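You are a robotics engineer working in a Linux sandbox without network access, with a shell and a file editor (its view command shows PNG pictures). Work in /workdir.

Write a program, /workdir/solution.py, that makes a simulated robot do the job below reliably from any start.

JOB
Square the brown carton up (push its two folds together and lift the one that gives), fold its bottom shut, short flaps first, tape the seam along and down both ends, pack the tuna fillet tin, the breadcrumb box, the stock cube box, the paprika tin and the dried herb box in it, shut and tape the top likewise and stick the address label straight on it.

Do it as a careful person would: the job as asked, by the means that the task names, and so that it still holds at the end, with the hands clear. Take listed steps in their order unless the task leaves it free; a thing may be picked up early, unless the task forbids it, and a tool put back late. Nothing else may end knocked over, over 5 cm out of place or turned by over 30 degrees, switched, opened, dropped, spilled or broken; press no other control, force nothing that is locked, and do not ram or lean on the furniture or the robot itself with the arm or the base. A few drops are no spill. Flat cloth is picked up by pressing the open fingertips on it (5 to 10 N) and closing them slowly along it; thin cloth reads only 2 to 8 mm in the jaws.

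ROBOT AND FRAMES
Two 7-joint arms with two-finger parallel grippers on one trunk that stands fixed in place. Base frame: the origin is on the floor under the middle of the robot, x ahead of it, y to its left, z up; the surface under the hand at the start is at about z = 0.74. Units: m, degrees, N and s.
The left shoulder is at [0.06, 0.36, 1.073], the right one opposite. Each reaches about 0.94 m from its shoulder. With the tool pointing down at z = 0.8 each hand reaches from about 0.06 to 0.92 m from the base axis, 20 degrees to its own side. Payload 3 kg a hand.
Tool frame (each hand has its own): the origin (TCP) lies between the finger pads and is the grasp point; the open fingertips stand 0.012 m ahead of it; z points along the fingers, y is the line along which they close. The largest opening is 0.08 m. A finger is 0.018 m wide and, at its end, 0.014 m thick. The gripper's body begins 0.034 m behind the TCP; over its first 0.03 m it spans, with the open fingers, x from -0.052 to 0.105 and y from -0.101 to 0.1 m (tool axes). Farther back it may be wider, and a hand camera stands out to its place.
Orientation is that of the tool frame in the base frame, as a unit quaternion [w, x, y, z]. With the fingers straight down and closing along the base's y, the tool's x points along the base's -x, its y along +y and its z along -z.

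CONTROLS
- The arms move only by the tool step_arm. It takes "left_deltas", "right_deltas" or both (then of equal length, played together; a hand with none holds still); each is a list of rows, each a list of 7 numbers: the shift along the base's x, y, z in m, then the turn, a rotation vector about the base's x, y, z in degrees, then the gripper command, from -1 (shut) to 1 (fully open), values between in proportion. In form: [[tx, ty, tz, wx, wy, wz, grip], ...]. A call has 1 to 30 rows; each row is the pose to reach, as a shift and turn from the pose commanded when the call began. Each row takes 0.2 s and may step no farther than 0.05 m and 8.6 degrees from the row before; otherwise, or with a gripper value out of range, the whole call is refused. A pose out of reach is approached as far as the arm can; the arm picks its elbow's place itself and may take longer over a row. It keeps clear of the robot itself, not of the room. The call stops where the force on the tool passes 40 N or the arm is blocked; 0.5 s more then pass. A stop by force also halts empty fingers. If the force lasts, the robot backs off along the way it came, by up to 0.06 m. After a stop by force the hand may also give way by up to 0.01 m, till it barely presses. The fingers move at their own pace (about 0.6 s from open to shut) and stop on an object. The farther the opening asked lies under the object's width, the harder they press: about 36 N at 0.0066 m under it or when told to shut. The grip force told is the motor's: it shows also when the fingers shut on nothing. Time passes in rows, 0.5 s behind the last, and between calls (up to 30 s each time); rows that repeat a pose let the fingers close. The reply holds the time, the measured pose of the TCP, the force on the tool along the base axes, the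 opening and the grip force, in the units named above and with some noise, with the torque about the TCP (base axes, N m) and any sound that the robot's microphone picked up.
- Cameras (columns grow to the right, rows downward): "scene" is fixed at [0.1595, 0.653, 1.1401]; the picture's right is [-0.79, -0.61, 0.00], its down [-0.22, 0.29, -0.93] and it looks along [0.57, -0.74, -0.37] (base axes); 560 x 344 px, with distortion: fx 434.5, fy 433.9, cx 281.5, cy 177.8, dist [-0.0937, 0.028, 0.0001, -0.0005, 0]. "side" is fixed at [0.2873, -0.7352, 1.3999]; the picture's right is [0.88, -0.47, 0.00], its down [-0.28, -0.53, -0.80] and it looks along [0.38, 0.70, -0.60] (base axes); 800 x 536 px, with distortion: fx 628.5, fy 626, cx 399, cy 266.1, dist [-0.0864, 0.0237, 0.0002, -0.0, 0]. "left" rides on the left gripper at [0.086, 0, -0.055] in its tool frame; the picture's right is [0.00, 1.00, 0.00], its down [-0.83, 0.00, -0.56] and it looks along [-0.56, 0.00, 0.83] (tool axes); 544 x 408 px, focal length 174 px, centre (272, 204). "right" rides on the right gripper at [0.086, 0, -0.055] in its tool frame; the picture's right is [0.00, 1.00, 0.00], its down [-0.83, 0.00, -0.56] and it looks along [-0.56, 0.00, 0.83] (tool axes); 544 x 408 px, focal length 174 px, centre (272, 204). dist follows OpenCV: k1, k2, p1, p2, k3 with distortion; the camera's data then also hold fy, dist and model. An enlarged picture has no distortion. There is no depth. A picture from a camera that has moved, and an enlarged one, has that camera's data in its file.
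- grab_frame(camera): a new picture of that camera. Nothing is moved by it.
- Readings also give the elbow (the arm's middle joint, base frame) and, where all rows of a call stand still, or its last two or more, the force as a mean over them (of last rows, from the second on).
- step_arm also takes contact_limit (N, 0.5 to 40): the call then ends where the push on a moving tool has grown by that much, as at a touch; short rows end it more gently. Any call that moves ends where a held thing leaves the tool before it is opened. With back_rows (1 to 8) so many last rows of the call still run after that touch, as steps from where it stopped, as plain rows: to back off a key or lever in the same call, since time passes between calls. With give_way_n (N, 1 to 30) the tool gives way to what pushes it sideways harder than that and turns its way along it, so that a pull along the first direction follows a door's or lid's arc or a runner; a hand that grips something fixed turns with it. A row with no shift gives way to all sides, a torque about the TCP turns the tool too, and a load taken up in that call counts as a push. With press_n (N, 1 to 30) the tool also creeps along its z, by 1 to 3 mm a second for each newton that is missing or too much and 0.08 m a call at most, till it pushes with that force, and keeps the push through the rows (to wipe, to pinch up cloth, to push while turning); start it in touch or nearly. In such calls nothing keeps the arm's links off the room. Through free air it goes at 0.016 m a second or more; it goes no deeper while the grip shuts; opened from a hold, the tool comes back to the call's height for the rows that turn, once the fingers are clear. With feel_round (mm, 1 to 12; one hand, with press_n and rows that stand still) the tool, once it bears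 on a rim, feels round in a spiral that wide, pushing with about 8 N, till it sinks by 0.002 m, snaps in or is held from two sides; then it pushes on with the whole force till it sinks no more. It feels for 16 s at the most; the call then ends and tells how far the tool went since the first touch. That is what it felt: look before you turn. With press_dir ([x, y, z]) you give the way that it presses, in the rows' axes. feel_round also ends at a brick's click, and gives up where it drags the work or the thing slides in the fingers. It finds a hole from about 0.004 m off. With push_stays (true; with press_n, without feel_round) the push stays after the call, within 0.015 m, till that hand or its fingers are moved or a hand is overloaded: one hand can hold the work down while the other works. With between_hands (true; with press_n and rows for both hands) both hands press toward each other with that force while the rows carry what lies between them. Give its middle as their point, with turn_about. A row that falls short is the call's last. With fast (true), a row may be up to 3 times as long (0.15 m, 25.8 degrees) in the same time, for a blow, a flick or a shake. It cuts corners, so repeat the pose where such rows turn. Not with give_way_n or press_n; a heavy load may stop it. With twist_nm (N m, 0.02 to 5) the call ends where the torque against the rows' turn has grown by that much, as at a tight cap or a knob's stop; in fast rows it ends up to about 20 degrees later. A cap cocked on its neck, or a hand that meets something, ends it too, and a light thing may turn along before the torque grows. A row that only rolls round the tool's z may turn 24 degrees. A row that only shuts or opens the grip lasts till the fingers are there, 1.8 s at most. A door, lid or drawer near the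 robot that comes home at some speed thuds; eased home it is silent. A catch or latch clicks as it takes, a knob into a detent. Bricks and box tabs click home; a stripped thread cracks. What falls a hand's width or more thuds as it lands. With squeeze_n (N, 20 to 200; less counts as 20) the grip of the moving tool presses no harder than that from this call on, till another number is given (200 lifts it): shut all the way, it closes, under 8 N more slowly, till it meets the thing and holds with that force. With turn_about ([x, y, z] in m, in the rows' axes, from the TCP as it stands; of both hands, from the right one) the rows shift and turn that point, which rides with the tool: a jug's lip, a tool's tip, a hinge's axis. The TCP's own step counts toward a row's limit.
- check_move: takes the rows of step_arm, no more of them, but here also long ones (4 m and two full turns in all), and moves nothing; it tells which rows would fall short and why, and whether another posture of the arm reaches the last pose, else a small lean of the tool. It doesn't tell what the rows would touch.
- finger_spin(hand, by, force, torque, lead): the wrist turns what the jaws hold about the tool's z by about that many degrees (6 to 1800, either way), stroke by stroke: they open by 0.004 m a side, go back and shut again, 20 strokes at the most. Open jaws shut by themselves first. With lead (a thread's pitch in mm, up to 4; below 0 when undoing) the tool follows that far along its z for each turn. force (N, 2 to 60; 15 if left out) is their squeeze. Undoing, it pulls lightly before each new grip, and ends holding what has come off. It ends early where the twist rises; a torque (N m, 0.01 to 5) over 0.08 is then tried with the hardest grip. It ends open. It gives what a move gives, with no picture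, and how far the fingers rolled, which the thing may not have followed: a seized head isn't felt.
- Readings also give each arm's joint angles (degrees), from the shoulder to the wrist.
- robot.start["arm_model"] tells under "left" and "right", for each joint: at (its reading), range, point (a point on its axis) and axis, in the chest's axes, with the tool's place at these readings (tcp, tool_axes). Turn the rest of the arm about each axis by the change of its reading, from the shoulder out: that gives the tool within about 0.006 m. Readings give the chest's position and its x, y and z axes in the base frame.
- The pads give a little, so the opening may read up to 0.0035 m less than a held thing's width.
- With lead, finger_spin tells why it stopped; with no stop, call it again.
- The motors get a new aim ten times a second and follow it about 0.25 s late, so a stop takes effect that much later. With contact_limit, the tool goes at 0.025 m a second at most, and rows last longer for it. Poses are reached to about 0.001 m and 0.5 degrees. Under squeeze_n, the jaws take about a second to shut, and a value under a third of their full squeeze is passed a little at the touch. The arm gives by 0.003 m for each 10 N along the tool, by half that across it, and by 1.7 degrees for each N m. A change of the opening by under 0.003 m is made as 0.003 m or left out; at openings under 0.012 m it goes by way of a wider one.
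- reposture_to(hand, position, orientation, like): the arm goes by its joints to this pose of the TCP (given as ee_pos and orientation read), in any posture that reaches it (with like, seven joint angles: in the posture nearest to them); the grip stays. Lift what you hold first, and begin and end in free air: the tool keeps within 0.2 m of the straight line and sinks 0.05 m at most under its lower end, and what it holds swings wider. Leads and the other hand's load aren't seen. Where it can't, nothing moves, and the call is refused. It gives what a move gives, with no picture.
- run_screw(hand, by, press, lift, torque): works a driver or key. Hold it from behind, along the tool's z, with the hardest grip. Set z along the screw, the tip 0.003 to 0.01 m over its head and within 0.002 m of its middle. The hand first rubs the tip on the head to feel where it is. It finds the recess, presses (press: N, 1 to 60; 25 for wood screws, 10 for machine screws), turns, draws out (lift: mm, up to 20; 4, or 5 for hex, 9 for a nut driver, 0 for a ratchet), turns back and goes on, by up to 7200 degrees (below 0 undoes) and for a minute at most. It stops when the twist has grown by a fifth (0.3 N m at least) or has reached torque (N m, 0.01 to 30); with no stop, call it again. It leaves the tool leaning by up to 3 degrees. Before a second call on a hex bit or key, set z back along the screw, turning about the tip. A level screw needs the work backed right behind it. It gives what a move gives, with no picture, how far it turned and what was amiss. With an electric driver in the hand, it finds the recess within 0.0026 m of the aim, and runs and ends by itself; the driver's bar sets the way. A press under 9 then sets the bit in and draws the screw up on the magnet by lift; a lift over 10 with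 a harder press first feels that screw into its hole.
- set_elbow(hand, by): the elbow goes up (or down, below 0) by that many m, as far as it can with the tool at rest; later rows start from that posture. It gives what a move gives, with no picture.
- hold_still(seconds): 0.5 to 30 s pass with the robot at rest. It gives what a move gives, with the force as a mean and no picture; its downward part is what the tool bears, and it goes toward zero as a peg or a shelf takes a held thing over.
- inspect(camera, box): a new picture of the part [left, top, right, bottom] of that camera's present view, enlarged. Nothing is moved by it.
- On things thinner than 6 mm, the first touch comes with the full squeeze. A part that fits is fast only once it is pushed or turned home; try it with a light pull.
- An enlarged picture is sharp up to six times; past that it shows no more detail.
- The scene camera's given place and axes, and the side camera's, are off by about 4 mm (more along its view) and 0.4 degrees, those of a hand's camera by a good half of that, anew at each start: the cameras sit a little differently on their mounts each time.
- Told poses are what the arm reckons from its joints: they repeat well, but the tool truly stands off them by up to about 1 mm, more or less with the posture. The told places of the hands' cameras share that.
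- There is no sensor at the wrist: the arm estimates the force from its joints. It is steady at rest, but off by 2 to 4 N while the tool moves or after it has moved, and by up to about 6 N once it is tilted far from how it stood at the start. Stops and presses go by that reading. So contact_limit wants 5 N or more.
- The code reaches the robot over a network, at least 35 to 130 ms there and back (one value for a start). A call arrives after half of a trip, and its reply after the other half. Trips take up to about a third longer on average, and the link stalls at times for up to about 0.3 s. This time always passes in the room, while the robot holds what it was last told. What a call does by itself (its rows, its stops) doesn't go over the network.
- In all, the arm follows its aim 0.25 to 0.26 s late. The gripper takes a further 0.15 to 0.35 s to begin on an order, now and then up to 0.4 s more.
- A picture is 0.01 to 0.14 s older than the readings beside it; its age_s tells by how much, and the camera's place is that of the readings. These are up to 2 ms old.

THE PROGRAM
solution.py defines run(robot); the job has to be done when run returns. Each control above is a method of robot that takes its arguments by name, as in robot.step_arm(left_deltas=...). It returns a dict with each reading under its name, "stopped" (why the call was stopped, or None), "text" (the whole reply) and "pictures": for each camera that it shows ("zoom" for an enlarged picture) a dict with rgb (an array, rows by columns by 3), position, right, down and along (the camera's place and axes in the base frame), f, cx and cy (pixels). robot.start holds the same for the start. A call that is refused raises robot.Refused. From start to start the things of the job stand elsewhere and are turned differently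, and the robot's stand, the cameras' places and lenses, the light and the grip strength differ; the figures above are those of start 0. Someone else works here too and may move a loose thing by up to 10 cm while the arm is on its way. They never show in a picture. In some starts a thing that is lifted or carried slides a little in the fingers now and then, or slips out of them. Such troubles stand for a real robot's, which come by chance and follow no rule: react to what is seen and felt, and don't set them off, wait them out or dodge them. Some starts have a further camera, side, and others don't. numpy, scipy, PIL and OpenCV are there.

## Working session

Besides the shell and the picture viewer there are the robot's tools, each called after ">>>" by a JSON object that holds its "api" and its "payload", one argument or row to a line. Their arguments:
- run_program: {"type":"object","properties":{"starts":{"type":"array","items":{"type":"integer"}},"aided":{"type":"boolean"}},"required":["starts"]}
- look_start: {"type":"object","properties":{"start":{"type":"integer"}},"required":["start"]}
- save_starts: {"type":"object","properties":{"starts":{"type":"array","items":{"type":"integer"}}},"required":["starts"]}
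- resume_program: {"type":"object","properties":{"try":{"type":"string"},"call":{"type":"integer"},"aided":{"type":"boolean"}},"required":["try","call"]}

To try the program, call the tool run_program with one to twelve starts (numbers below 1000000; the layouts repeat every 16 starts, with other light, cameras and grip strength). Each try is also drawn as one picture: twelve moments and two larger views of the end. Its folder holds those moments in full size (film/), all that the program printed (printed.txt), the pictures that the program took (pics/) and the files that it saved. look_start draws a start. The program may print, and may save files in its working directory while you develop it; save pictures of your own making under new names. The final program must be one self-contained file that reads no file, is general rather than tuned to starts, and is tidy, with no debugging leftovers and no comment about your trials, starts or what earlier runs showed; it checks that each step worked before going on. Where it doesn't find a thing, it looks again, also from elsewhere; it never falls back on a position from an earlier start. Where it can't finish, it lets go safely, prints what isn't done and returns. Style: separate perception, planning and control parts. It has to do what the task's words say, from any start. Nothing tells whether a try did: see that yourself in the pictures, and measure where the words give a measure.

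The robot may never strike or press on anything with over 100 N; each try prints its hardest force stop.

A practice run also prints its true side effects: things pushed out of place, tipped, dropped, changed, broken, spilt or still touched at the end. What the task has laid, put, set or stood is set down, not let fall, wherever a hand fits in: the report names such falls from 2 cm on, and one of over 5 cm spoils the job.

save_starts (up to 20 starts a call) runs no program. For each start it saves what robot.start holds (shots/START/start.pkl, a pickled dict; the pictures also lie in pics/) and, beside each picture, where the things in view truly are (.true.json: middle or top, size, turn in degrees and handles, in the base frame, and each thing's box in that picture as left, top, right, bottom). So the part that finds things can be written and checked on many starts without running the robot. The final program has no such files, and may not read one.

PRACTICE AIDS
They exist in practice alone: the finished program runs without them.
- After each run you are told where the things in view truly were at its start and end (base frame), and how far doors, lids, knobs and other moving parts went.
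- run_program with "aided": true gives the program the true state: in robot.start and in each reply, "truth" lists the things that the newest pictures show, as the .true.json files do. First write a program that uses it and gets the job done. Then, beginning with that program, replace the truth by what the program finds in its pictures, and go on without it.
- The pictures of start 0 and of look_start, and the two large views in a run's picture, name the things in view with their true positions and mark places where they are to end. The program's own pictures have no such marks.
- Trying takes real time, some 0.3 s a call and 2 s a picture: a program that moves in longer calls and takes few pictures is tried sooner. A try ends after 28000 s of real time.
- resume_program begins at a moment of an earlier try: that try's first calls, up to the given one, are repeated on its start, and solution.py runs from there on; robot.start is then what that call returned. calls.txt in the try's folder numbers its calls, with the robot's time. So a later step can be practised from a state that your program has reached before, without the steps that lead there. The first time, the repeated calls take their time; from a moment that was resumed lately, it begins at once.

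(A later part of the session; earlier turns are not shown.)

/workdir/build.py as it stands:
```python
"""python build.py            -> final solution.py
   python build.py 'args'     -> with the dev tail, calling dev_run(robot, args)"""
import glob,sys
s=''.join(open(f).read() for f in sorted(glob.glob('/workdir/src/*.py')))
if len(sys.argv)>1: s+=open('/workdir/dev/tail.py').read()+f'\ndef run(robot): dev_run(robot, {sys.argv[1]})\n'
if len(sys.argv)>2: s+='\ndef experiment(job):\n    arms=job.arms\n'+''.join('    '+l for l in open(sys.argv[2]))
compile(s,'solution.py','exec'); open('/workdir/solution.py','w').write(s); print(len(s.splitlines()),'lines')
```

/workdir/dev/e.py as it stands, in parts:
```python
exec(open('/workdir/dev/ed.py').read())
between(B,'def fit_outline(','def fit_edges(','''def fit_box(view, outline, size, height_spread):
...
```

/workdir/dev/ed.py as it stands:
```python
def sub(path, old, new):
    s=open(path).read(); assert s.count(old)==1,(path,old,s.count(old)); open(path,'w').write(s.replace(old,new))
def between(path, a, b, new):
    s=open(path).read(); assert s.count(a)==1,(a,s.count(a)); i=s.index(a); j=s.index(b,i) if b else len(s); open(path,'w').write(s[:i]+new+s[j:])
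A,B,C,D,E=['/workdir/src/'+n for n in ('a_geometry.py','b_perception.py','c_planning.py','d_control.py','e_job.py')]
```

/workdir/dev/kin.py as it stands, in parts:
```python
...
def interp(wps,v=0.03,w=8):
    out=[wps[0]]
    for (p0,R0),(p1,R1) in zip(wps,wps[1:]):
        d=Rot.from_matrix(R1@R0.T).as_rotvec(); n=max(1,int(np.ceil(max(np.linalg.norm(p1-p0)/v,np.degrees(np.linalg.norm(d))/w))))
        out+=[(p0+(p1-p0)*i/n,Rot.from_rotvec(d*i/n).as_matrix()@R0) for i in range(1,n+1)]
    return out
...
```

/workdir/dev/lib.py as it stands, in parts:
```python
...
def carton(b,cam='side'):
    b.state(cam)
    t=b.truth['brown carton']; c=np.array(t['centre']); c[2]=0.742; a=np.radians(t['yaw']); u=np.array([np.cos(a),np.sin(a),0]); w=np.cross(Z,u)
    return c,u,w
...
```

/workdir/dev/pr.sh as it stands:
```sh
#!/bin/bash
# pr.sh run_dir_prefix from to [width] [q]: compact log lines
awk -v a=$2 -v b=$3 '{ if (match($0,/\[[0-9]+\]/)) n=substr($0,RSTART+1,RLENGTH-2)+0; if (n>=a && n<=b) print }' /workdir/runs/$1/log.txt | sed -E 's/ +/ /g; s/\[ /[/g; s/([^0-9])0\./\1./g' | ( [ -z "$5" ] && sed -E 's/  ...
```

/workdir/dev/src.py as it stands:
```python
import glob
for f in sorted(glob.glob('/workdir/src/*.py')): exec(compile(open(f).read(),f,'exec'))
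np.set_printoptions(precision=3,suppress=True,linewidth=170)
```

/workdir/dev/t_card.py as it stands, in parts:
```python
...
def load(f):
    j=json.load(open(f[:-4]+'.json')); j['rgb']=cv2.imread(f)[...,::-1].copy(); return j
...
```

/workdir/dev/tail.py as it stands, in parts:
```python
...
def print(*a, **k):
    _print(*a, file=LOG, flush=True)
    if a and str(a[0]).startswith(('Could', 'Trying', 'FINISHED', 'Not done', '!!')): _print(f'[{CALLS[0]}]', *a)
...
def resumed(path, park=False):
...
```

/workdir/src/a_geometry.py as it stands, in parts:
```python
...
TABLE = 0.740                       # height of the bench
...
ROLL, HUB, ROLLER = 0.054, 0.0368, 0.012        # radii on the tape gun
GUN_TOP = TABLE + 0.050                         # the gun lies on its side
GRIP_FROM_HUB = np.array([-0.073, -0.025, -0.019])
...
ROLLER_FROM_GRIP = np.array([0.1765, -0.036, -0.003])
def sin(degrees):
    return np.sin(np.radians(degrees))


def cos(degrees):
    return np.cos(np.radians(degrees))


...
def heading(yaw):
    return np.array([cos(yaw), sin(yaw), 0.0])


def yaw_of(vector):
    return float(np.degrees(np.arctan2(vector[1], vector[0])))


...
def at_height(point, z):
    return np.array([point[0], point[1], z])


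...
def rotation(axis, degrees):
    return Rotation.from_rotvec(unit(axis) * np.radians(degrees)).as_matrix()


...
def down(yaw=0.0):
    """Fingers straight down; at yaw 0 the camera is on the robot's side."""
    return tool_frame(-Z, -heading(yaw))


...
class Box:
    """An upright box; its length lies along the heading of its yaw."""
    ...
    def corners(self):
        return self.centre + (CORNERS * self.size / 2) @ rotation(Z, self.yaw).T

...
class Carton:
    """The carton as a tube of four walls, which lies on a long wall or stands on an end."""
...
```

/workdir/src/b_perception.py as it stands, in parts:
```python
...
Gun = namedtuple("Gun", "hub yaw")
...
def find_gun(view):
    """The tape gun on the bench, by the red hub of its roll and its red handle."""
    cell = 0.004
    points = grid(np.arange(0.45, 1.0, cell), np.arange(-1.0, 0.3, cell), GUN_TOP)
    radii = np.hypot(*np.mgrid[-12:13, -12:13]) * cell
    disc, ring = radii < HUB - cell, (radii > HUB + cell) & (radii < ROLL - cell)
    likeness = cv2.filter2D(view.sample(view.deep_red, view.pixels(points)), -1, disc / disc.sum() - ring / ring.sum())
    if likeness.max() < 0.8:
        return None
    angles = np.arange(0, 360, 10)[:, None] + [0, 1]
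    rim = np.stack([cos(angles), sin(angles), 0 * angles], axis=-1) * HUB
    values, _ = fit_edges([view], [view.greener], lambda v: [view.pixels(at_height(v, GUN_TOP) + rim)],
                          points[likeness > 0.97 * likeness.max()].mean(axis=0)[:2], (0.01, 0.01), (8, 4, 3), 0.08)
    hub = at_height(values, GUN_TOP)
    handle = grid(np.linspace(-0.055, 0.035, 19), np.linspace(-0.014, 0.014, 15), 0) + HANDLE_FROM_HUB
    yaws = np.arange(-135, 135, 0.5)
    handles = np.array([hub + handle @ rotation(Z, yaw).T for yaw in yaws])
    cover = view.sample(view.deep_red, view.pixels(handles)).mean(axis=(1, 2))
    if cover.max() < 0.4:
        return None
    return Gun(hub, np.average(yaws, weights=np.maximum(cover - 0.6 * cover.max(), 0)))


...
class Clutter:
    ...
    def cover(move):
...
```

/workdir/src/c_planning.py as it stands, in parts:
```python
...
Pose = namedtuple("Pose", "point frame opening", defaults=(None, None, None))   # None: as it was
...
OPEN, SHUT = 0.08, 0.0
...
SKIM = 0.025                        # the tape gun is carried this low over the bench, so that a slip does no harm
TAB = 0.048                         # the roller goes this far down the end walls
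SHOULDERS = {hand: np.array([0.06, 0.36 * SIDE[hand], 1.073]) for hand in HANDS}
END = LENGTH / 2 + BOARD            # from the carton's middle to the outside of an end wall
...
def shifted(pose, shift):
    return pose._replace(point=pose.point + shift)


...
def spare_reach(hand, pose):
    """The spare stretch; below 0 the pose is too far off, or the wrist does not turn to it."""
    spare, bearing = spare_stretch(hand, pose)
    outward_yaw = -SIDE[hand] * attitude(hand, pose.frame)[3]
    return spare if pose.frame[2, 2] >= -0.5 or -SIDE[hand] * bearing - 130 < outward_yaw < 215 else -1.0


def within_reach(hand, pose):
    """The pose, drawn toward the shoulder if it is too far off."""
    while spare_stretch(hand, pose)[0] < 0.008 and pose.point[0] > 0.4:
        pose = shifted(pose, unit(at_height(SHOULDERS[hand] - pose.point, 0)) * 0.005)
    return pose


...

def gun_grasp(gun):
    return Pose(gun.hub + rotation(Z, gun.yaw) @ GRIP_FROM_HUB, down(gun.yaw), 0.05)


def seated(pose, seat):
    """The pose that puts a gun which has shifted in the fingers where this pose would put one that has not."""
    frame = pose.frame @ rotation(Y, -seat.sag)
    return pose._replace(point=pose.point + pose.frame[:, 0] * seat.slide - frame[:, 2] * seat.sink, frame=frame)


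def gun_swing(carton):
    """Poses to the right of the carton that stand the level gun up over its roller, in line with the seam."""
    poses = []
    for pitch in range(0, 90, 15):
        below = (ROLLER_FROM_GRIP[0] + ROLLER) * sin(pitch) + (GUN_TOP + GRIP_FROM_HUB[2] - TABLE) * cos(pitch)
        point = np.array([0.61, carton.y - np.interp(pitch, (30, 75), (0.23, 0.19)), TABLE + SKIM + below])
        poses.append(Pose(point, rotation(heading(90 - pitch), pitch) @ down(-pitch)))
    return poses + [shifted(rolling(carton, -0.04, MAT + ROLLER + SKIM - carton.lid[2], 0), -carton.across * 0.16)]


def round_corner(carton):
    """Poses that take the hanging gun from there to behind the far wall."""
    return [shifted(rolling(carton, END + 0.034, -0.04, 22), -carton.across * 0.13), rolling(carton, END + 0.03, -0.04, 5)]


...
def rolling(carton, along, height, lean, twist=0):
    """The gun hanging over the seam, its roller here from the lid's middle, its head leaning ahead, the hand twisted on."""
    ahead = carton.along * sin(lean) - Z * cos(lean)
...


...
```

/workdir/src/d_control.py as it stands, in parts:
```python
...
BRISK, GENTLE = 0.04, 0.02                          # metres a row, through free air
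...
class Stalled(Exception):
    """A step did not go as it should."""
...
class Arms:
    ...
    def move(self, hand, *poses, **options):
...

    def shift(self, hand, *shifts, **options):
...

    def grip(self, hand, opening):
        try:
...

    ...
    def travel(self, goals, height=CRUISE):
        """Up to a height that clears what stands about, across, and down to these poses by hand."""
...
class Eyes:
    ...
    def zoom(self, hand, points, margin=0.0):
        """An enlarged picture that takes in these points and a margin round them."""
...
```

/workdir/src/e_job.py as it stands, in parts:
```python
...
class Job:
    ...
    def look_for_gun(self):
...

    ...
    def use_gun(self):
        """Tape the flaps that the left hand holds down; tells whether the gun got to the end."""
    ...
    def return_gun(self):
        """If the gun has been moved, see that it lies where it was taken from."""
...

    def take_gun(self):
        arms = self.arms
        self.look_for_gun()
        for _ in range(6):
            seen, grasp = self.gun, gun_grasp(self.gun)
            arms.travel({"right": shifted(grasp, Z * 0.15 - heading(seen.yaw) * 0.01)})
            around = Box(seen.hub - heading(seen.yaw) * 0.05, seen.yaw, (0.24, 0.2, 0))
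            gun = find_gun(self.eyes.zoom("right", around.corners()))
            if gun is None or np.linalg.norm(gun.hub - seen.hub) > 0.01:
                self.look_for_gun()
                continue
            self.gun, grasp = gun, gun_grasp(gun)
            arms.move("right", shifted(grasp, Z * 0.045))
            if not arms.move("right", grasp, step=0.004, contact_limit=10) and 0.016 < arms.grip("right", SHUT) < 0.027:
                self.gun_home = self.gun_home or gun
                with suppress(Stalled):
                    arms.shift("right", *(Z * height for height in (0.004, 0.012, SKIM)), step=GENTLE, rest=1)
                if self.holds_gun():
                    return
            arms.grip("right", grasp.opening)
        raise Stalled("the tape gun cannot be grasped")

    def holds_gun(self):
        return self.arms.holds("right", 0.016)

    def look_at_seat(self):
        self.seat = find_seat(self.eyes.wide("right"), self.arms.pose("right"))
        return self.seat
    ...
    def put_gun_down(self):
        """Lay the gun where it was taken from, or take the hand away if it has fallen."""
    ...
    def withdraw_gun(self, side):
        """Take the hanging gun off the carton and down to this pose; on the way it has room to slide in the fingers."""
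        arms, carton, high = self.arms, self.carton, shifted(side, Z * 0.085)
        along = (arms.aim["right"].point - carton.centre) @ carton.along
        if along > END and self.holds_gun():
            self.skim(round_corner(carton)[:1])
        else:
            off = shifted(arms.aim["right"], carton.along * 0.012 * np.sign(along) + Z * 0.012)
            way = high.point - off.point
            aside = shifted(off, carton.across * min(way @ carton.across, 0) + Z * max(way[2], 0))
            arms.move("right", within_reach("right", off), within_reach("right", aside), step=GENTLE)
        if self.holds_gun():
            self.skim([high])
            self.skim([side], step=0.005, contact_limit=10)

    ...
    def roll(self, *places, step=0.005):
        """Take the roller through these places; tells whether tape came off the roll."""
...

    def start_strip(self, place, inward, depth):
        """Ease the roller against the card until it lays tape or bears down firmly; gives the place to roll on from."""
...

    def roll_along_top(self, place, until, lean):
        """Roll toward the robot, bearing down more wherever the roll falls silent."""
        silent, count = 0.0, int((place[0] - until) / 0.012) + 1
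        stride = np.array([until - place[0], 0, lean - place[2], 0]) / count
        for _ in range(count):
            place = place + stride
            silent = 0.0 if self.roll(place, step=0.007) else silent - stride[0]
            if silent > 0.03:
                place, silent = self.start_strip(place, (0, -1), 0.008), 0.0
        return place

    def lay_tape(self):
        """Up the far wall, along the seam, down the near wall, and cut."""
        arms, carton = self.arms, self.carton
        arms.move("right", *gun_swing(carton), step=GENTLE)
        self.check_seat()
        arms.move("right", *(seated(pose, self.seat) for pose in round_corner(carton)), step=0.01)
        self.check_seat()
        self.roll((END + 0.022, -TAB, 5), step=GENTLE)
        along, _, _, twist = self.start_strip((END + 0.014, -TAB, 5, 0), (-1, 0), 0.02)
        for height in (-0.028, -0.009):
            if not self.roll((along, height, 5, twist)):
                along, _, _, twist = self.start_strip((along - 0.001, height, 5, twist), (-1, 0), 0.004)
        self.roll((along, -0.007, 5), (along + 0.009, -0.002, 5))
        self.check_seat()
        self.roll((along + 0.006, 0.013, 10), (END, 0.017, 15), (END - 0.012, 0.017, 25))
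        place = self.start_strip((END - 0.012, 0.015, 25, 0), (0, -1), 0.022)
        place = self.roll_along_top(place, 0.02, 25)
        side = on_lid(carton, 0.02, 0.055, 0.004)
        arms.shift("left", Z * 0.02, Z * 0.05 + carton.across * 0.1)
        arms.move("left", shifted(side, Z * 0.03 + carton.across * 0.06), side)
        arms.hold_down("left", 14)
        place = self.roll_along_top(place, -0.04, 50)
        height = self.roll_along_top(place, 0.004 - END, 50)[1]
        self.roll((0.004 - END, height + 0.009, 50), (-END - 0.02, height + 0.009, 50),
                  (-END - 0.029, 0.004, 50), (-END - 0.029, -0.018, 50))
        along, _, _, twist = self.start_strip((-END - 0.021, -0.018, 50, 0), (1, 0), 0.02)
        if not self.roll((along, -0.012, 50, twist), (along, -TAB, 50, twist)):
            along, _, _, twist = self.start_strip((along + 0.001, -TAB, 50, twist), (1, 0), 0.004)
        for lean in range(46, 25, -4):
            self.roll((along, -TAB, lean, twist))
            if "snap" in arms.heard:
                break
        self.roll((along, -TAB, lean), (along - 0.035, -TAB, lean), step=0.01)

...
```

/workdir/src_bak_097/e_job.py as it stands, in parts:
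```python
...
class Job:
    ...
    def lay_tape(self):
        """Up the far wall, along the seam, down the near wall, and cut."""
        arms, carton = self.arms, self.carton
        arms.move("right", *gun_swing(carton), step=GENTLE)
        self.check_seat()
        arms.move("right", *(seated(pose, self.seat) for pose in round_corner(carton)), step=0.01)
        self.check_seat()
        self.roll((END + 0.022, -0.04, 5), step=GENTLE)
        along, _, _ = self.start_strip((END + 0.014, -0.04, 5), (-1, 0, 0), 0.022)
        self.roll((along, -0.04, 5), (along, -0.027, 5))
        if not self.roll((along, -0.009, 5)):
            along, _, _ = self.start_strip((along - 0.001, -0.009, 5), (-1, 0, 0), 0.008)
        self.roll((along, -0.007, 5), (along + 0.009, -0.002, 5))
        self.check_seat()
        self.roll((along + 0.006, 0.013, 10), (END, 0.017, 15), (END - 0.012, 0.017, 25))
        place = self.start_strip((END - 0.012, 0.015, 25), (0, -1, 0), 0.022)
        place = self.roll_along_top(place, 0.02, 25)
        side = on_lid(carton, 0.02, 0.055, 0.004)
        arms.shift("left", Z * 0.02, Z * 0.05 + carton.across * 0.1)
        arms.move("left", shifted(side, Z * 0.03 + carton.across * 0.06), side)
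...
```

```bash
cd /workdir && python - <<'E'
exec(open('/workdir/dev/ed.py').read())
sub(C,"TAB = 0.048  ","TAB = 0.045  ")
between(C,"def gun_swing(carton):","def round_corner(carton):",'''def gun_swing(carton):
    """Poses that stand the level gun up over its roller, so far to the right that it has room to fall flat."""
    poses = []
    for pitch in range(0, 90, 15):
        below = (ROLLER_FROM_GRIP[0] + ROLLER) * sin(pitch) + (GUN_TOP + GRIP_FROM_HUB[2] - TABLE) * cos(pitch)
        point = np.array([0.645, carton.y - np.interp(pitch, (45, 75), (0.29, 0.34)), TABLE + SKIM + below])
        poses.append(Pose(point, rotation(heading(90 - pitch), pitch) @ down(-pitch)))
    hanging = Pose(poses[-1].point, rolling(carton, 0, 0, 0).frame)
    return [within_reach("right", pose) for pose in (*poses, hanging)]


''')
sub(E,'''            way = high.point - off.point
            aside = shifted(off, carton.across * min(way @ carton.across, 0) + Z * max(way[2], 0))
''','''            way = at_height(carton.centre - carton.across * 0.16, high.point[2]) - off.point
            aside = shifted(off, carton.across * min(way @ carton.across, 0) + Z * max(way[2], 0))
''')
sub(E,'''    def roll_along_top(self, place, until, lean):''','''    def roll_along_wall(self, place, inward, *heights):
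        """Roll through these heights, and bear harder at the last if the roll stays silent."""
        places = [np.r_[place[0], height, place[2:]] for height in heights]
        if self.roll(*places):
            return places[-1]
        return self.start_strip(places[-1] + [inward * 0.001, 0, 0, 0], (inward, 0), 0.006)

    def roll_along_top(self, place, until, lean):''')
between(E,"        self.roll((END + 0.022, -TAB, 5), step=GENTLE)","        self.roll((along, -0.007, 5)",'''        self.roll((END + 0.022, -0.04, 5), step=GENTLE)
        place = self.start_strip((END + 0.014, -0.04, 5, 0), (-1, 0), 0.02)
        self.roll(place, np.r_[place[0], -TAB, place[2:]], np.r_[place[0], -0.027, place[2:]])
        along = self.roll_along_wall(place, -1, -0.009)[0]
''')
between(E,"        along, _, _, twist = self.start_strip((-END - 0.021","        for lean in range(46, 25, -4):",'''        place = self.start_strip((-END - 0.021, -0.018, 50, 0), (1, 0), 0.02)
        along, _, _, twist = self.roll_along_wall(place, 1, -0.012, -0.029)
        self.roll((along, -TAB, 50, twist))
''')
E
sed -n '/def lay_tape/,/turning over/p' src/e_job.py; cat > dev/t_swing.py <<'E'
from src import *
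for my in (-0.18,-0.28,-0.33,-0.38):
    c=Carton(0.637,max(my-0.015,-0.315),1.0,90,on_flaps=True,flaps=(90,)*4)
    print(my,[ (np.round(p.point,3).tolist(), round(spare_reach('right',p),3)) for p in gun_swing(c)])
E
cd dev && python t_swing.py; ls; grep -n "^def " kin.py
```

```text
    def lay_tape(self):
        """Up the far wall, along the seam, down the near wall, and cut."""
        arms, carton = self.arms, self.carton
        arms.move("right", *gun_swing(carton), step=GENTLE)
        self.check_seat()
        arms.move("right", *(seated(pose, self.seat) for pose in round_corner(carton)), step=0.01)
        self.check_seat()
        self.roll((END + 0.022, -0.04, 5), step=GENTLE)
        place = self.start_strip((END + 0.014, -0.04, 5, 0), (-1, 0), 0.02)
        self.roll(place, np.r_[place[0], -TAB, place[2:]], np.r_[place[0], -0.027, place[2:]])
        along = self.roll_along_wall(place, -1, -0.009)[0]
        self.roll((along, -0.007, 5), (along + 0.009, -0.002, 5))
        self.check_seat()
        self.roll((along + 0.006, 0.013, 10), (END, 0.017, 15), (END - 0.012, 0.017, 25))
        place = self.start_strip((END - 0.012, 0.015, 25, 0), (0, -1), 0.022)
        place = self.roll_along_top(place, 0.02, 25)
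        side = on_lid(carton, 0.02, 0.055, 0.004)
        arms.shift("left", Z * 0.02, Z * 0.05 + carton.across * 0.1)
        arms.move("left", shifted(side, Z * 0.03 + carton.across * 0.06), side)
        arms.hold_down("left", 14)
        place = self.roll_along_top(place, -0.04, 50)
        height = self.roll_along_top(place, 0.004 - END, 50)[1]
        self.roll((0.004 - END, height + 0.009, 50), (-END - 0.02, height + 0.009, 50),
                  (-END - 0.029, 0.004, 50), (-END - 0.029, -0.018, 50))
        place = self.start_strip((-END - 0.021, -0.018, 50, 0), (1, 0), 0.02)
        along, _, _, twist = self.roll_along_wall(place, 1, -0.012, -0.029)
        self.roll((along, -TAB, 50, twist))
        for lean in range(46, 25, -4):
            self.roll((along, -TAB, lean, twist))
            if "snap" in arms.heard:
                break
        self.roll((along, -TAB, lean), (along - 0.035, -TAB, lean), step=0.01)

    # ---- turning over ---------------------------------------------------------------------------
-0.18 [([0.645, -0.485, 0.796], np.float64(0.199)), ([0.645, -0.485, 0.844], np.float64(0.149)), ([0.645, -0.485, 0.886], np.float64(0.103)), ([0.645, -0.485, 0.92], np.float64(0.074)), ([0.645, -0.51, 0.944], np.float64(0.059)), ([0.645, -0.535, 0.955], np.float64(0.061)), ([0.645, -0.535, 0.955], np.float64(0.087))]
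-0.28 [([0.645, -0.585, 0.796], np.float64(0.171)), ([0.645, -0.585, 0.844], np.float64(0.12)), ([0.645, -0.585, 0.886], np.float64(0.071)), ([0.645, -0.585, 0.92], np.float64(0.037)), ([0.645, -0.61, 0.944], np.float64(0.012)), ([0.64, -0.633, 0.955], np.float64(0.011)), ([0.645, -0.635, 0.955], np.float64(0.029))]
-0.33 [([0.645, -0.605, 0.796], np.float64(0.164)), ([0.645, -0.605, 0.844], np.float64(0.113)), ([0.645, -0.605, 0.886], np.float64(0.063)), ([0.645, -0.605, 0.92], np.float64(0.028)), ([0.636, -0.626, 0.944], np.float64(0.011)), ([0.632, -0.648, 0.955], np.float64(0.009)), ([0.645, -0.655, 0.955], np.float64(0.016))]
-0.38 [([0.645, -0.605, 0.796], np.float64(0.164)), ([0.645, -0.605, 0.844], np.float64(0.113)), ([0.645, -0.605, 0.886], np.float64(0.063)), ([0.645, -0.605, 0.92], np.float64(0.028)), ([0.636, -0.626, 0.944], np.float64(0.011)), ([0.632, -0.648, 0.955], np.float64(0.009)), ([0.645, -0.655, 0.955], np.float64(0.016))]
__pycache__
colstat.py
data.py
e.py
e1.py
ed.py
ends.py
kin.py
layouts.py
lib.py
moved.py
ortho.py
pr.sh
reach1.py
reach2.py
src.py
steps.py
t_146.py
t_152.py
t_a.py
t_cal.py
t_cal2.py
t_cal3.py
t_card.py
t_clut.py
t_clut2.py
t_col.py
t_depth.py
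t_depth2.py
t_draw.py
t_end.py
t_far.py
t_far2.py
t_flat.py
t_fold.py
t_g2.py
t_g3.py
t_g4.py
t_g5.py
t_goods.py
t_gun.py
t_gunpic.py
t_hand.py
t_hand2.py
t_in.py
t_loc.py
t_mat.py
t_nudge.py
t_p12.py
t_pack.py
t_pinch.py
t_plan.py
t_q7.py
t_roll.py
t_slips.py
t_sq.py
t_sw.py
t_swing.py
t_tabs.py
t_tabs2.py
t_tape.py
t_why.py
tail.py
4:def rodr(a,t):
44:def interp(wps,v=0.03,w=8):
```

```bash
cd /workdir && python - <<'E'
exec(open('/workdir/dev/ed.py').read())
between(E,"    def roll_along_wall(self","    def roll_along_top(self","")
between(E,"        place = self.start_strip((END + 0.014, -0.04, 5, 0)","        self.roll((along, -0.007, 5)",'''        along, _, _, twist = self.start_strip((END + 0.014, -0.04, 5, 0), (-1, 0), 0.02)
        self.roll(*((along, height, 5, twist) for height in (-0.04, -TAB, -0.027)))
        if not self.roll((along, -0.009, 5, twist)):
            along = self.start_strip((along - 0.001, -0.009, 5, twist), (-1, 0), 0.006)[0]
''')
between(E,"        place = self.start_strip((-END - 0.021","        self.roll((along, -TAB, 50, twist))",'''        along, _, _, twist = self.start_strip((-END - 0.021, -0.018, 50, 0), (1, 0), 0.02)
        if not self.roll((along, -0.012, 50, twist), (along, -0.029, 50, twist)):
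            along, _, _, twist = self.start_strip((along + 0.001, -0.029, 50, twist), (1, 0), 0.006)
''')
E
cat > /tmp/exp.py <<'E'
resumed('/workdir/runs/111_start161/state4.pkl')(job)
job.carton=carton=Carton(0.6345,-0.3127,1.6,91.2,on_flaps=True,flaps=(90,)*4)
arms.aim['left']=arms.aim['left']._replace(opening=0.06)
job.gun_home=job.gun=Gun(np.array([.738,-.623,.79]),13.6)
job.put_gun_down()
print('!! use', job.use_gun())
sw=gun_swing(carton)
for k in (3,4,4.5,5):
    job.take_gun()
    i=int(k); f=k-i
    path=sw[:i+1]+([Pose((sw[i].point+sw[i+1].point)/2, rotation(heading(90-15*k),15*k)@down(-15*k))] if f else [])
    arms.move('right',*path,step=GENTLE)
    with suppress(Stalled): arms.grip('right',0.04)
    job.put_gun_down()
    job.look_for_gun(); print('!! dropped at',15*k,job.gun)
job.return_gun()
E
python build.py 'first=99' /tmp/exp.py
```

```text
2225 lines
```

>>> {"api": "resume_program", "payload": {
  "try": "111_start161",
  "call": 106
}}

```text
start 161: the program crashed; ended at 276 s after 23 calls; force stops 0; side effects: rk carton back bottom is still touched; rk carton front bottom is still touched; rk gun is still touched; picture: runs/114_start161/film.png
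truly, at the start (base frame, m): brown carton middle [0.673, -0.21, 0.744], turned -84.0 degrees; tuna fillet tin middle [0.571, 0.124, 0.753], turned -96.0 degrees; brown carton inside top [0.634, -0.214, 0.82], turned -84.0 degrees; breadcrumb box middle [0.705, 0.108, 0.756], turned -94.0 degrees; stock cube box middle [0.563, -0.001, 0.752], turned -91.0 degrees; paprika tin middle [0.633, 0.008, 0.755], turned -75.0 degrees; dried herb box middle [0.736, 0.013, 0.753], turned -85.0 degrees; address label middle [0.839, 0.1, 0.815], turned -114.0 degrees; slim sweet corn tuna can middle [0.688, 0.263, 0.768], turned -65.0 degrees; slim hot pepper tuna can middle [0.605, 0.263, 0.768], turned -65.0 degrees; slim sweet pepper tuna can middle [0.771, 0.263, 0.768], turned -125.0 degrees; label feeder middle [0.863, 0.09, 0.777], turned -114.0 degrees; slim sweet pepper tuna can middle [0.688, 0.345, 0.768], turned -45.0 degrees; slim sweet corn tuna can middle [0.605, 0.345, 0.768], turned -125.0 degrees; slim hot pepper tuna can middle [0.854, 0.263, 0.768], turned -125.0 degrees; brown carton back bottom flap middle [0.605, -0.368, 0.753], turned to 0.0 degrees (shut 90.0, open 0.0)
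truly, at the end (base frame, m): brown carton middle [0.632, -0.236, 0.863], turned -178.0 degrees; tuna fillet tin middle [0.571, 0.124, 0.753], turned -96.0 degrees; brown carton inside top [0.634, -0.313, 0.903], turned -178.0 degrees; stock cube box middle [0.563, -0.001, 0.752], turned -91.0 degrees; dried herb box middle [0.736, 0.013, 0.753], turned -85.0 degrees; address label middle [0.839, 0.1, 0.815], turned -114.0 degrees; brown carton right bottom flap middle [0.562, -0.314, 0.905], turned to 89.7 degrees (shut 90.0, open 0.0); red tape gun middle [0.655, -0.646, 0.9], turned -83.0 degrees; brown carton right wall middle [0.524, -0.317, 0.863], turned to 91.1 degrees (shut 90.0, open 0.0); brown carton front bottom flap middle [0.633, -0.275, 0.909], turned to 90.0 degrees (shut 90.0, open 0.0); brown carton back bottom flap middle [0.638, -0.352, 0.909], turned to 90.0 degrees (shut 90.0, open 0.0); brown carton back wall middle [0.639, -0.39, 0.863], turned to 88.9 degrees (shut 90.0, open 0.0); brown carton right top flap middle [0.524, -0.316, 0.783], turned to -0.0 degrees (shut 90.0, open 0.0); brown carton back top flap middle [0.639, -0.39, 0.78], turned to -0.3 degrees (shut 90.0, open 0.0); brown carton left top flap middle [0.747, -0.31, 0.784], turned to 0.0 degrees (shut 90.0, open 0.0); red plug middle [0.576, -0.775, 0.746], turned -90.0 degrees
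truly, parts that move: brown carton back bottom flap turns from 90 (shut) to 0 (open) degrees: 0 at the start, 0 to 90 on the way, 90 at the end; brown carton right bottom flap turns from 90 (shut) to 0 (open) degrees: 89.7 at the start, 89.7 to 89.7 on the way, 89.7 at the end; brown carton right wall turns from 90 (shut) to 0 (open) degrees: 91.1 at the start, 91.1 to 91.1 on the way, 91.1 at the end; brown carton front bottom flap turns from 90 (shut) to 0 (open) degrees: 90 at the start, 90 to 90 on the way, 90 at the end; brown carton back wall turns from 90 (shut) to 0 (open) degrees: 88.9 at the start, 88.9 to 88.9 on the way, 88.9 at the end; brown carton right top flap turns from 90 (shut) to 0 (open) degrees: -0 at the start, -0 to -0 on the way, -0 at the end; brown carton back top flap turns from 90 (shut) to 0 (open) degrees: -0.6 at the start, -0.6 to -0.2 on the way, -0.3 at the end; brown carton left bottom flap turns from 90 (shut) to 0 (open) degrees: 89.7 at the start, 89.7 to 89.7 on the way, 89.7 at the end
Traceback (most recent call last):
  File "solution.py", line 2206, in run
    def run(robot): dev_run(robot, first=99)
                    ~~~~~~~^^^^^^^^^^^^^^^^^
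  File "solution.py", line 2184, in dev_run
    if 'experiment' in globals(): experiment(job)
                                  ~~~~~~~~~~^^^^^
  File "solution.py", line 2214, in experiment
    job.put_gun_down()
    ~~~~~~~~~~~~~~~~^^
  File "solution.py", line 1734, in put_gun_down
    arms.move("right", Pose(at_height(arms.aim["right"].point, rest.point[2] - 0.003)), step=0.004, contact_limit=12)
    ~~~~~~~~~^^^^^^^^^^^^^^^^^^^^^^^^^^^^^^^^^^^^^^^^^^^^^^^^^^^^^^^^^^^^^^^^^^^^^^^^^^^^^^^^^^^^^^^^^^^^^^^^^^^^^^^^
  File "solution.py", line 1259, in move
    return self.move_both(*({hand: pose} for pose in poses), **options)
           ~~~~~~~~~~~~~~^^^^^^^^^^^^^^^^^^^^^^^^^^^^^^^^^^^^^^^^^^^^^^
  File "solution.py", line 1283, in move_both
    if self.play(rows[:count], options):
       ~~~~~~~~~^^^^^^^^^^^^^^^^^^^^^^^
  File "solution.py", line 1324, in play
    expect(not short, "a pose was not reached")
    ~~~~~~^^^^^^^^^^^^^^^^^^^^^^^^^^^^^^^^^^^^^
  File "solution.py", line 1235, in expect
    raise Stalled(complaint)
<run_path>.Stalled: a pose was not reached
```

```bash
cd /workdir && dev/pr.sh 114_start161 0 30 330 q; grep "\[10[23]\]" runs/111_start161/log.txt | cut -c1-200; python - <<'E'
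import pickle,json
d=pickle.load(open('/workdir/shots/0/start.pkl','rb'))
print([ (j['range']) for j in d['arm_model']['right']['joints']] if 'joints' in d['arm_model']['right'] else d['arm_model']['right'])
E
cat dev/kin.py
```

```text
 find_seat [1] [.124 -.002 . ]
 [2] skim R p[.753 -.441 1.048] F[-1 -1 -3] o22 g33 q-22,55,-5,61,81,116,39 
 find_seat [3] [.245 -.001 . ]
 [4] skim R p[.645 -.651 1.04 ] F[-3 2 -4] o22 g32 q-42,68,-6,39,77,135,65 
 find_seat [5] [-.077 -.002 . ]
 [6] skim R p[.644 -.65 .955] F[-1 0 -4] o22 g33 q-43,82,-4,27,76,134,64 
 find_seat [7] [.648 -.001 . ]
 [8] skim R p[.641 -.649 .955] F[-3 -1 -4] o22 g33 q-43,81,-3,26,71,134,62 right hand out of reach, approached as far as the arm can: row 3 (row 3: the arm is stretched; short by .001 m and 3.0 degrees) 
 [9] withdraw_gun R p[.628 -.65 1.04 ] F[-2 -2 -3] o22 g33 q-47,63,6,46,61,132,61 
 find_seat [10] [.266 -.002 . ]
 [11] skim R p[.644 -.651 1.04 ] F[-2 -1 -4] o22 g33 q-48,68,8,40,65,131,66 
 find_seat [12] [.079 -.002 . ]
 [13] skim R p[.644 -.651 .956] F[-1 -1 -4] o22 g33 q-47,81,9,29,63,131,64 
 find_seat [14] [.932 -.001 .002]
 [15] skim R p[.638 -.649 .957] F[-2 0 -4] o22 g33 q-47,81,14,25,52,131,62 right hand out of reach, approached as far as the arm can: row 4 (row 4: the arm is stretched; short by .001 m and 4.0 degrees) 
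 [16] withdraw_gun R p[.625 -.649 1.04 ] F[-2 -3 -5] o22 g33 q-60,67,37,47,36,124,66 
 find_seat [17] [.195 -.002 . ]
 [18] skim R p[.644 -.652 1.039] F[1 -2 -4] o22 g33 q-59,72,39,42,41,123,71 
 find_seat [19] [.05 -.002 . ]
 [20] skim R p[.644 -.65 .955] F[-1 -1 -4] o22 g34 q-55,82,37,33,38,125,67 
 find_seat [21] [.456 -.002 . ]
 [22] skim R p[.64 -.649 .955] F[-2 -1 -3] o22 g33 q-56,87,55,28,18,126,70 right hand out of reach, approached as far as the arm can: row 4 (row 4: the arm is stretched; short by .002 m and 5.0 degrees) 
 [23] put_gun_down R p[.638 -.647 .935] F[0 -2 -5] o22 g33 q-59,91,66,29,6,124,71 right hand out of reach, approached as far as the arm can: row 6 (row 6: the arm is stretched; short by .004 m and .0 degrees) 

  [102] lay_tape R p[ 0.609 -0.507  0.951] F[-2  0 -4] o22 g33 q-19,46,-16,78,49,119,30 
  [103] lay_tape R p[ 0.635 -0.476  0.956] F[-3 -1 -4] o22 g33 q-22,47,-13,88,72,119,38 
{'at': [15.89, -5.78, 5.26, 140.3, 0.74, 45.48, 20.57], 'range': [[-164.0, 164.0], [-99.0, 99.0], [-164.0, 164.0], [6.0, 174.0], [-164.0, 164.0], [-33.0, 179.0], [-209.0, 119.0]], 'point': [[0.06, -0.36, 0.0], [0.06, -0.36, 0.0], [0.0294, -0.3687, 0.3144], [0.1059, -0.3391, 0.3227], [0.4159, -0.2214, 0.1121], [0.4159, -0.2214, 0.1121], [0.4982, -0.1904, 0.0051]], 'axis': [[0.0, 0.0, 1.0], [-0.2738, 0.9618, 0.0], [-0.0969, -0.0276, 0.9949], [-0.3604, 0.9327, -0.0092], [0.6672, 0.2509, -0.7014], [-0.352, 0.936, -0.0001], [-0.0002, -0.0002, -1.0]], 'slides': [False, False, False, False, False, False, False], 'tcp': [0.4982, -0.1904, -0.0949], 'tool_axes': [[-1.0, -0.0008, 0.0002], [-0.0008, 1.0, -0.0002], [-0.0002, -0.0002, -1.0]]}
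import numpy as np, pickle
from lib import *
S0=pickle.load(open('/workdir/shots/0/start.pkl','rb'))
def rodr(a,t):
    K=np.array([[0,-a[2],a[1]],[a[2],0,-a[0]],[-a[1],a[0],0]]); return np.eye(3)+np.sin(t)*K+(1-np.cos(t))*K@K
class Arm:
    def __init__(s,h,start=S0):
        m=start['arm_model'][h]; s.h=h; s.at=np.array(m['at']); s.rng=np.array(m['range']); o=np.array(start['chest position']); C=np.array(start['chest axes']).T
        s.pt=[o+C@np.array(p) for p in m['point']]; s.ax=[unit(C@np.array(a)) for a in m['axis']]
        s.p0=o+C@np.array(m['tcp']); s.R0=C@np.array(m['tool_axes']).T
    def fk(s,q,full=False):
        R=np.eye(3); t=np.zeros(3); P=[];A=[]
        for i in range(7):
            P.append(R@s.pt[i]+t); A.append(R@s.ax[i])
            Q=rodr(s.ax[i],np.radians(q[i]-s.at[i])); t=R@(s.pt[i]-Q@s.pt[i])+t; R=R@Q
        p=R@s.p0+t; Rt=R@s.R0
        return (p,Rt,np.array(P),np.array(A)) if full else (p,Rt)
    def margin(s,q): return np.min(np.minimum(q-s.rng[:,0],s.rng[:,1]-q))
    def ik(s,p,R,q0,it=60,null=0.0):
        q=np.array(q0,float); mid=s.rng.mean(1); half=(s.rng[:,1]-s.rng[:,0])/2
        for k in range(it):
            pp,RR,P,A=s.fk(q,True)
            e=np.r_[p-pp,0.3*Rot.from_matrix(R@RR.T).as_rotvec()]
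            if np.linalg.norm(e)<2e-4 and (null==0 or k>it-10): break
            J=np.vstack([np.cross(A,pp-P).T,0.3*A.T]); n=np.linalg.norm(e)
            if n>0.1: e=e*0.1/n
            Ji=J.T@np.linalg.inv(J@J.T+1e-4*np.eye(6)); dq=Ji@e
            if null and k<it-12:
                g=-((q-mid)/half)**7; dq=dq+(np.eye(7)-Ji@J)@g*null
            q=np.clip(q+np.degrees(dq),s.rng[:,0],s.rng[:,1])
        pp,RR=s.fk(q); return q,np.linalg.norm(p-pp)+0.3*np.linalg.norm(Rot.from_matrix(R@RR.T).as_rotvec())
    def all(s,p,R,n=20,seed=0):
        rg=np.random.default_rng(seed); out=[]
        for i in range(n):
            q0=s.at if i==0 else s.rng[:,0]+(s.rng[:,1]-s.rng[:,0])*(0.1+0.8*rg.random(7))
            q,e=s.ik(p,R,q0,null=0.3)
            if e<1e-3 and not any(np.abs(q-o).max()<15 for o in out): out.append(q)
        return sorted(out,key=lambda q:-s.margin(q))
    def path(s,poses,q0=None,null=0.15):
        q=s.at if q0 is None else q0; out=[]
        for p,R in poses:
            q,e=s.ik(p,R,q,it=20,null=null); out.append((q,e))
        return out
def interp(wps,v=0.03,w=8):
    out=[wps[0]]
    for (p0,R0),(p1,R1) in zip(wps,wps[1:]):
        d=Rot.from_matrix(R1@R0.T).as_rotvec(); n=max(1,int(np.ceil(max(np.linalg.norm(p1-p0)/v,np.degrees(np.linalg.norm(d))/w))))
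        out+=[(p0+(p1-p0)*i/n,Rot.from_rotvec(d*i/n).as_matrix()@R0) for i in range(1,n+1)]
    return out
ARM={h:Arm(h) for h in('left','right')}
```

```bash
cd /workdir && python - <<'E'
exec(open('/workdir/dev/ed.py').read())
between(C,"def gun_grasp(gun):","def seated(",'''def gun_grasp(gun, backward=False):
    """The hand on the gun's handle; backward, its camera is over the roll."""
    return Pose(gun.hub + rotation(Z, gun.yaw) @ GRIP_FROM_HUB, down(gun.yaw + 180 * backward), 0.05)


''')
between(C,"def gun_swing(carton):","def round_corner(carton):",'''def gun_swing(carton):
    """Poses that stand the level gun up over its roller, so far to the right that it has room to fall flat."""
    poses = []
    for pitch in range(0, 90, 15):
        below = (ROLLER_FROM_GRIP[0] + ROLLER) * sin(pitch) + (GUN_TOP + GRIP_FROM_HUB[2] - TABLE) * cos(pitch)
        y = max(carton.y - np.interp(pitch, (30, 75), (0.27, 0.335)), -0.64)
        yaw = np.interp(pitch, (0, 45, 90), (0, -65, -90))
        poses.append(Pose(np.array([0.62, y, TABLE + SKIM + below]), rotation(heading(90 + yaw), pitch) @ down(yaw)))
    return poses + [Pose(poses[-1].point, rolling(carton, 0, 0, 0).frame)]


''')
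sub(B,"yaws = np.arange(-135, 135, 0.5)","yaws = np.arange(-180, 180, 0.5)")
sub(B,"""    return Gun(hub, np.average(yaws, weights=np.maximum(cover - 0.6 * cover.max(), 0)))
""","""    return Gun(hub, yaw_of(np.maximum(cover - 0.6 * cover.max(), 0) @ [heading(yaw) for yaw in yaws]))
""")
between(E,"    def take_gun(self):","    def holds_gun(self):",'''    def take_gun(self):
        """Lift the gun; one that lies with its handle to the carton is first taken backward and laid in its place."""
        arms = self.arms
        self.look_for_gun()
        for _ in range(8):
            seen, backward = self.gun, not -60 < self.gun.yaw < 135
            arms.travel({"right": shifted(gun_grasp(seen, backward), Z * 0.15 - heading(seen.yaw) * 0.01)})
            around = Box(seen.hub - heading(seen.yaw) * 0.05, seen.yaw, (0.24, 0.2, 0))
            gun = find_gun(self.eyes.zoom("right", around.corners()))
            if gun is None or np.linalg.norm(gun.hub - seen.hub) > 0.01:
                self.look_for_gun()
                continue
            self.gun, grasp = gun, gun_grasp(gun, backward)
            arms.move("right", shifted(grasp, Z * 0.045))
            if not arms.move("right", grasp, step=0.004, contact_limit=10) and 0.016 < arms.grip("right", SHUT) < 0.027:
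                self.gun_home = self.gun_home or gun
                with suppress(Stalled):
                    arms.shift("right", *(Z * height for height in (0.004, 0.012, SKIM)), step=GENTLE, rest=1)
                    if self.holds_gun() and not backward:
                        return
                    self.gun, rest = self.gun_home, gun_grasp(self.gun_home, True)._replace(opening=SHUT)
                    arms.move("right", shifted(arms.aim["right"], -Y * 0.03), shifted(rest, Z * SKIM), step=GENTLE, turn=5)
                    arms.move("right", shifted(rest, -Z * 0.003), step=0.004, contact_limit=12)
            arms.grip("right", grasp.opening)
        raise Stalled("the tape gun cannot be grasped")

''')
E
sed -n '/def take_gun/,/def holds_gun/p' src/e_job.py >/dev/null
```

```text
(no output)
```

```bash
cd /workdir && python - <<'E'
exec(open('/workdir/dev/ed.py').read())
sub(E,'''        """Lift the gun; one that lies with its handle to the carton is first taken backward and laid in its place."""
''','''        """Lift the gun; one that lies with its handle toward the carton is turned round first."""
''')
between(E,'''                    if self.holds_gun() and not backward:''','''    def holds_gun(self):''','''                if self.holds_gun() and not backward:
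                    return
                if self.holds_gun():
                    self.turn_gun_round()
            arms.grip("right", grasp.opening)
        raise Stalled("the tape gun cannot be grasped")

    def turn_gun_round(self):
        """Lay the gun, which is held backward, in its place."""
        arms, rest = self.arms, gun_grasp(self.gun_home, backward=True)._replace(opening=SHUT)
        with suppress(Stalled):
            arms.move("right", shifted(arms.aim["right"], -Y * 0.03), shifted(rest, Z * SKIM), step=GENTLE, turn=5)
            arms.move("right", shifted(rest, -Z * 0.003), step=0.004, contact_limit=12)
            self.gun = self.gun_home

''')
E
cat > /tmp/exp.py <<'E'
resumed('/workdir/runs/111_start161/state4.pkl')(job)
job.carton=carton=Carton(0.6345,-0.3127,1.6,91.2,on_flaps=True,flaps=(90,)*4)
arms.aim['left']=arms.aim['left']._replace(opening=0.06)
job.gun_home=job.gun=Gun(np.array([.738,-.623,.79]),13.6)
job.put_gun_down()
print('!! use', job.use_gun())
sw=gun_swing(carton)
try:
  for k in (3,4,4.5,5):
    job.take_gun()
    i=int(k); f=k-i; yaw=np.interp(15*k, (0, 45, 90), (0, -65, -90))
    path=sw[:i+1]+([Pose((sw[i].point+sw[i+1].point)/2, rotation(heading(90+yaw),15*k)@down(yaw))] if f else [])
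    arms.move('right',*path,step=GENTLE)
    with suppress(Stalled): arms.grip('right',0.04)
    job.put_gun_down()
    job.look_for_gun(); print('!! dropped at',15*k,job.gun)
  job.return_gun()
except Stalled as e: print('!!',e)
E
python build.py 'first=99' /tmp/exp.py
```

```text
2239 lines
```

>>> {"api": "resume_program", "payload": {
  "try": "111_start161",
  "call": 106
}}

```text
start 161: the program ran to its end; ended at 433 s after 109 calls; force stops 0; side effects: rk carton front bottom is still touched; picture: runs/115_start161/film.png
truly, at the start (base frame, m): brown carton middle [0.673, -0.21, 0.744], turned -84.0 degrees; tuna fillet tin middle [0.571, 0.124, 0.753], turned -96.0 degrees; brown carton inside top [0.634, -0.214, 0.82], turned -84.0 degrees; breadcrumb box middle [0.705, 0.108, 0.756], turned -94.0 degrees; stock cube box middle [0.563, -0.001, 0.752], turned -91.0 degrees; paprika tin middle [0.633, 0.008, 0.755], turned -75.0 degrees; dried herb box middle [0.736, 0.013, 0.753], turned -85.0 degrees; address label middle [0.839, 0.1, 0.815], turned -114.0 degrees; slim sweet corn tuna can middle [0.688, 0.263, 0.768], turned -65.0 degrees; slim hot pepper tuna can middle [0.605, 0.263, 0.768], turned -65.0 degrees; slim sweet pepper tuna can middle [0.771, 0.263, 0.768], turned -125.0 degrees; label feeder middle [0.863, 0.09, 0.777], turned -114.0 degrees; slim sweet pepper tuna can middle [0.688, 0.345, 0.768], turned -45.0 degrees; slim sweet corn tuna can middle [0.605, 0.345, 0.768], turned -125.0 degrees; slim hot pepper tuna can middle [0.854, 0.263, 0.768], turned -125.0 degrees; brown carton back bottom flap middle [0.605, -0.368, 0.753], turned to 0.0 degrees (shut 90.0, open 0.0)
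truly, at the end (base frame, m): brown carton middle [0.632, -0.241, 0.863], turned -178.0 degrees; tuna fillet tin middle [0.571, 0.124, 0.753], turned -96.0 degrees; brown carton inside top [0.634, -0.318, 0.903], turned -178.0 degrees; breadcrumb box middle [0.705, 0.108, 0.756], turned -94.0 degrees; stock cube box middle [0.563, -0.001, 0.752], turned -91.0 degrees; paprika tin middle [0.633, 0.008, 0.755], turned -75.0 degrees; dried herb box middle [0.736, 0.013, 0.753], turned -85.0 degrees; address label middle [0.839, 0.1, 0.815], turned -114.0 degrees; brown carton front bottom flap middle [0.633, -0.28, 0.909], turned to 90.2 degrees (shut 90.0, open 0.0); brown carton left bottom flap middle [0.709, -0.317, 0.905], turned to 89.9 degrees (shut 90.0, open 0.0); brown carton back bottom flap middle [0.638, -0.357, 0.909], turned to 89.7 degrees (shut 90.0, open 0.0); brown carton right bottom flap middle [0.562, -0.319, 0.905], turned to 89.9 degrees (shut 90.0, open 0.0); brown carton left wall middle [0.747, -0.315, 0.863], turned to 91.0 degrees (shut 90.0, open 0.0); brown carton back wall middle [0.639, -0.395, 0.863], turned to 89.0 degrees (shut 90.0, open 0.0); brown carton right wall middle [0.524, -0.321, 0.863], turned to 91.0 degrees (shut 90.0, open 0.0); brown carton back top flap middle [0.639, -0.393, 0.78], turned to 2.5 degrees (shut 90.0, open 0.0)
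truly, parts that move: brown carton back bottom flap turns from 90 (shut) to 0 (open) degrees: 0 at the start, 0 to 90.3 on the way, 89.7 at the end; brown carton right bottom flap turns from 90 (shut) to 0 (open) degrees: 89.7 at the start, 89.7 to 90 on the way, 89.9 at the end; brown carton right wall turns from 90 (shut) to 0 (open) degrees: 91.1 at the start, 91 to 91.1 on the way, 91 at the end; brown carton front bottom flap turns from 90 (shut) to 0 (open) degrees: 90 at the start, 90 to 90.3 on the way, 90.2 at the end; brown carton back wall turns from 90 (shut) to 0 (open) degrees: 88.9 at the start, 88.9 to 89 on the way, 89 at the end; brown carton right top flap turns from 90 (shut) to 0 (open) degrees: -0 at the start, -0 to -0 on the way, -0 at the end; brown carton back top flap turns from 90 (shut) to 0 (open) degrees: -0.6 at the start, -0.6 to 3 on the way, 2.5 at the end; brown carton left bottom flap turns from 90 (shut) to 0 (open) degrees: 89.7 at the start, 89.7 to 90 on the way, 89.9 at the end
[89] !! use True
[109] !! the tape gun is not to be seen
```

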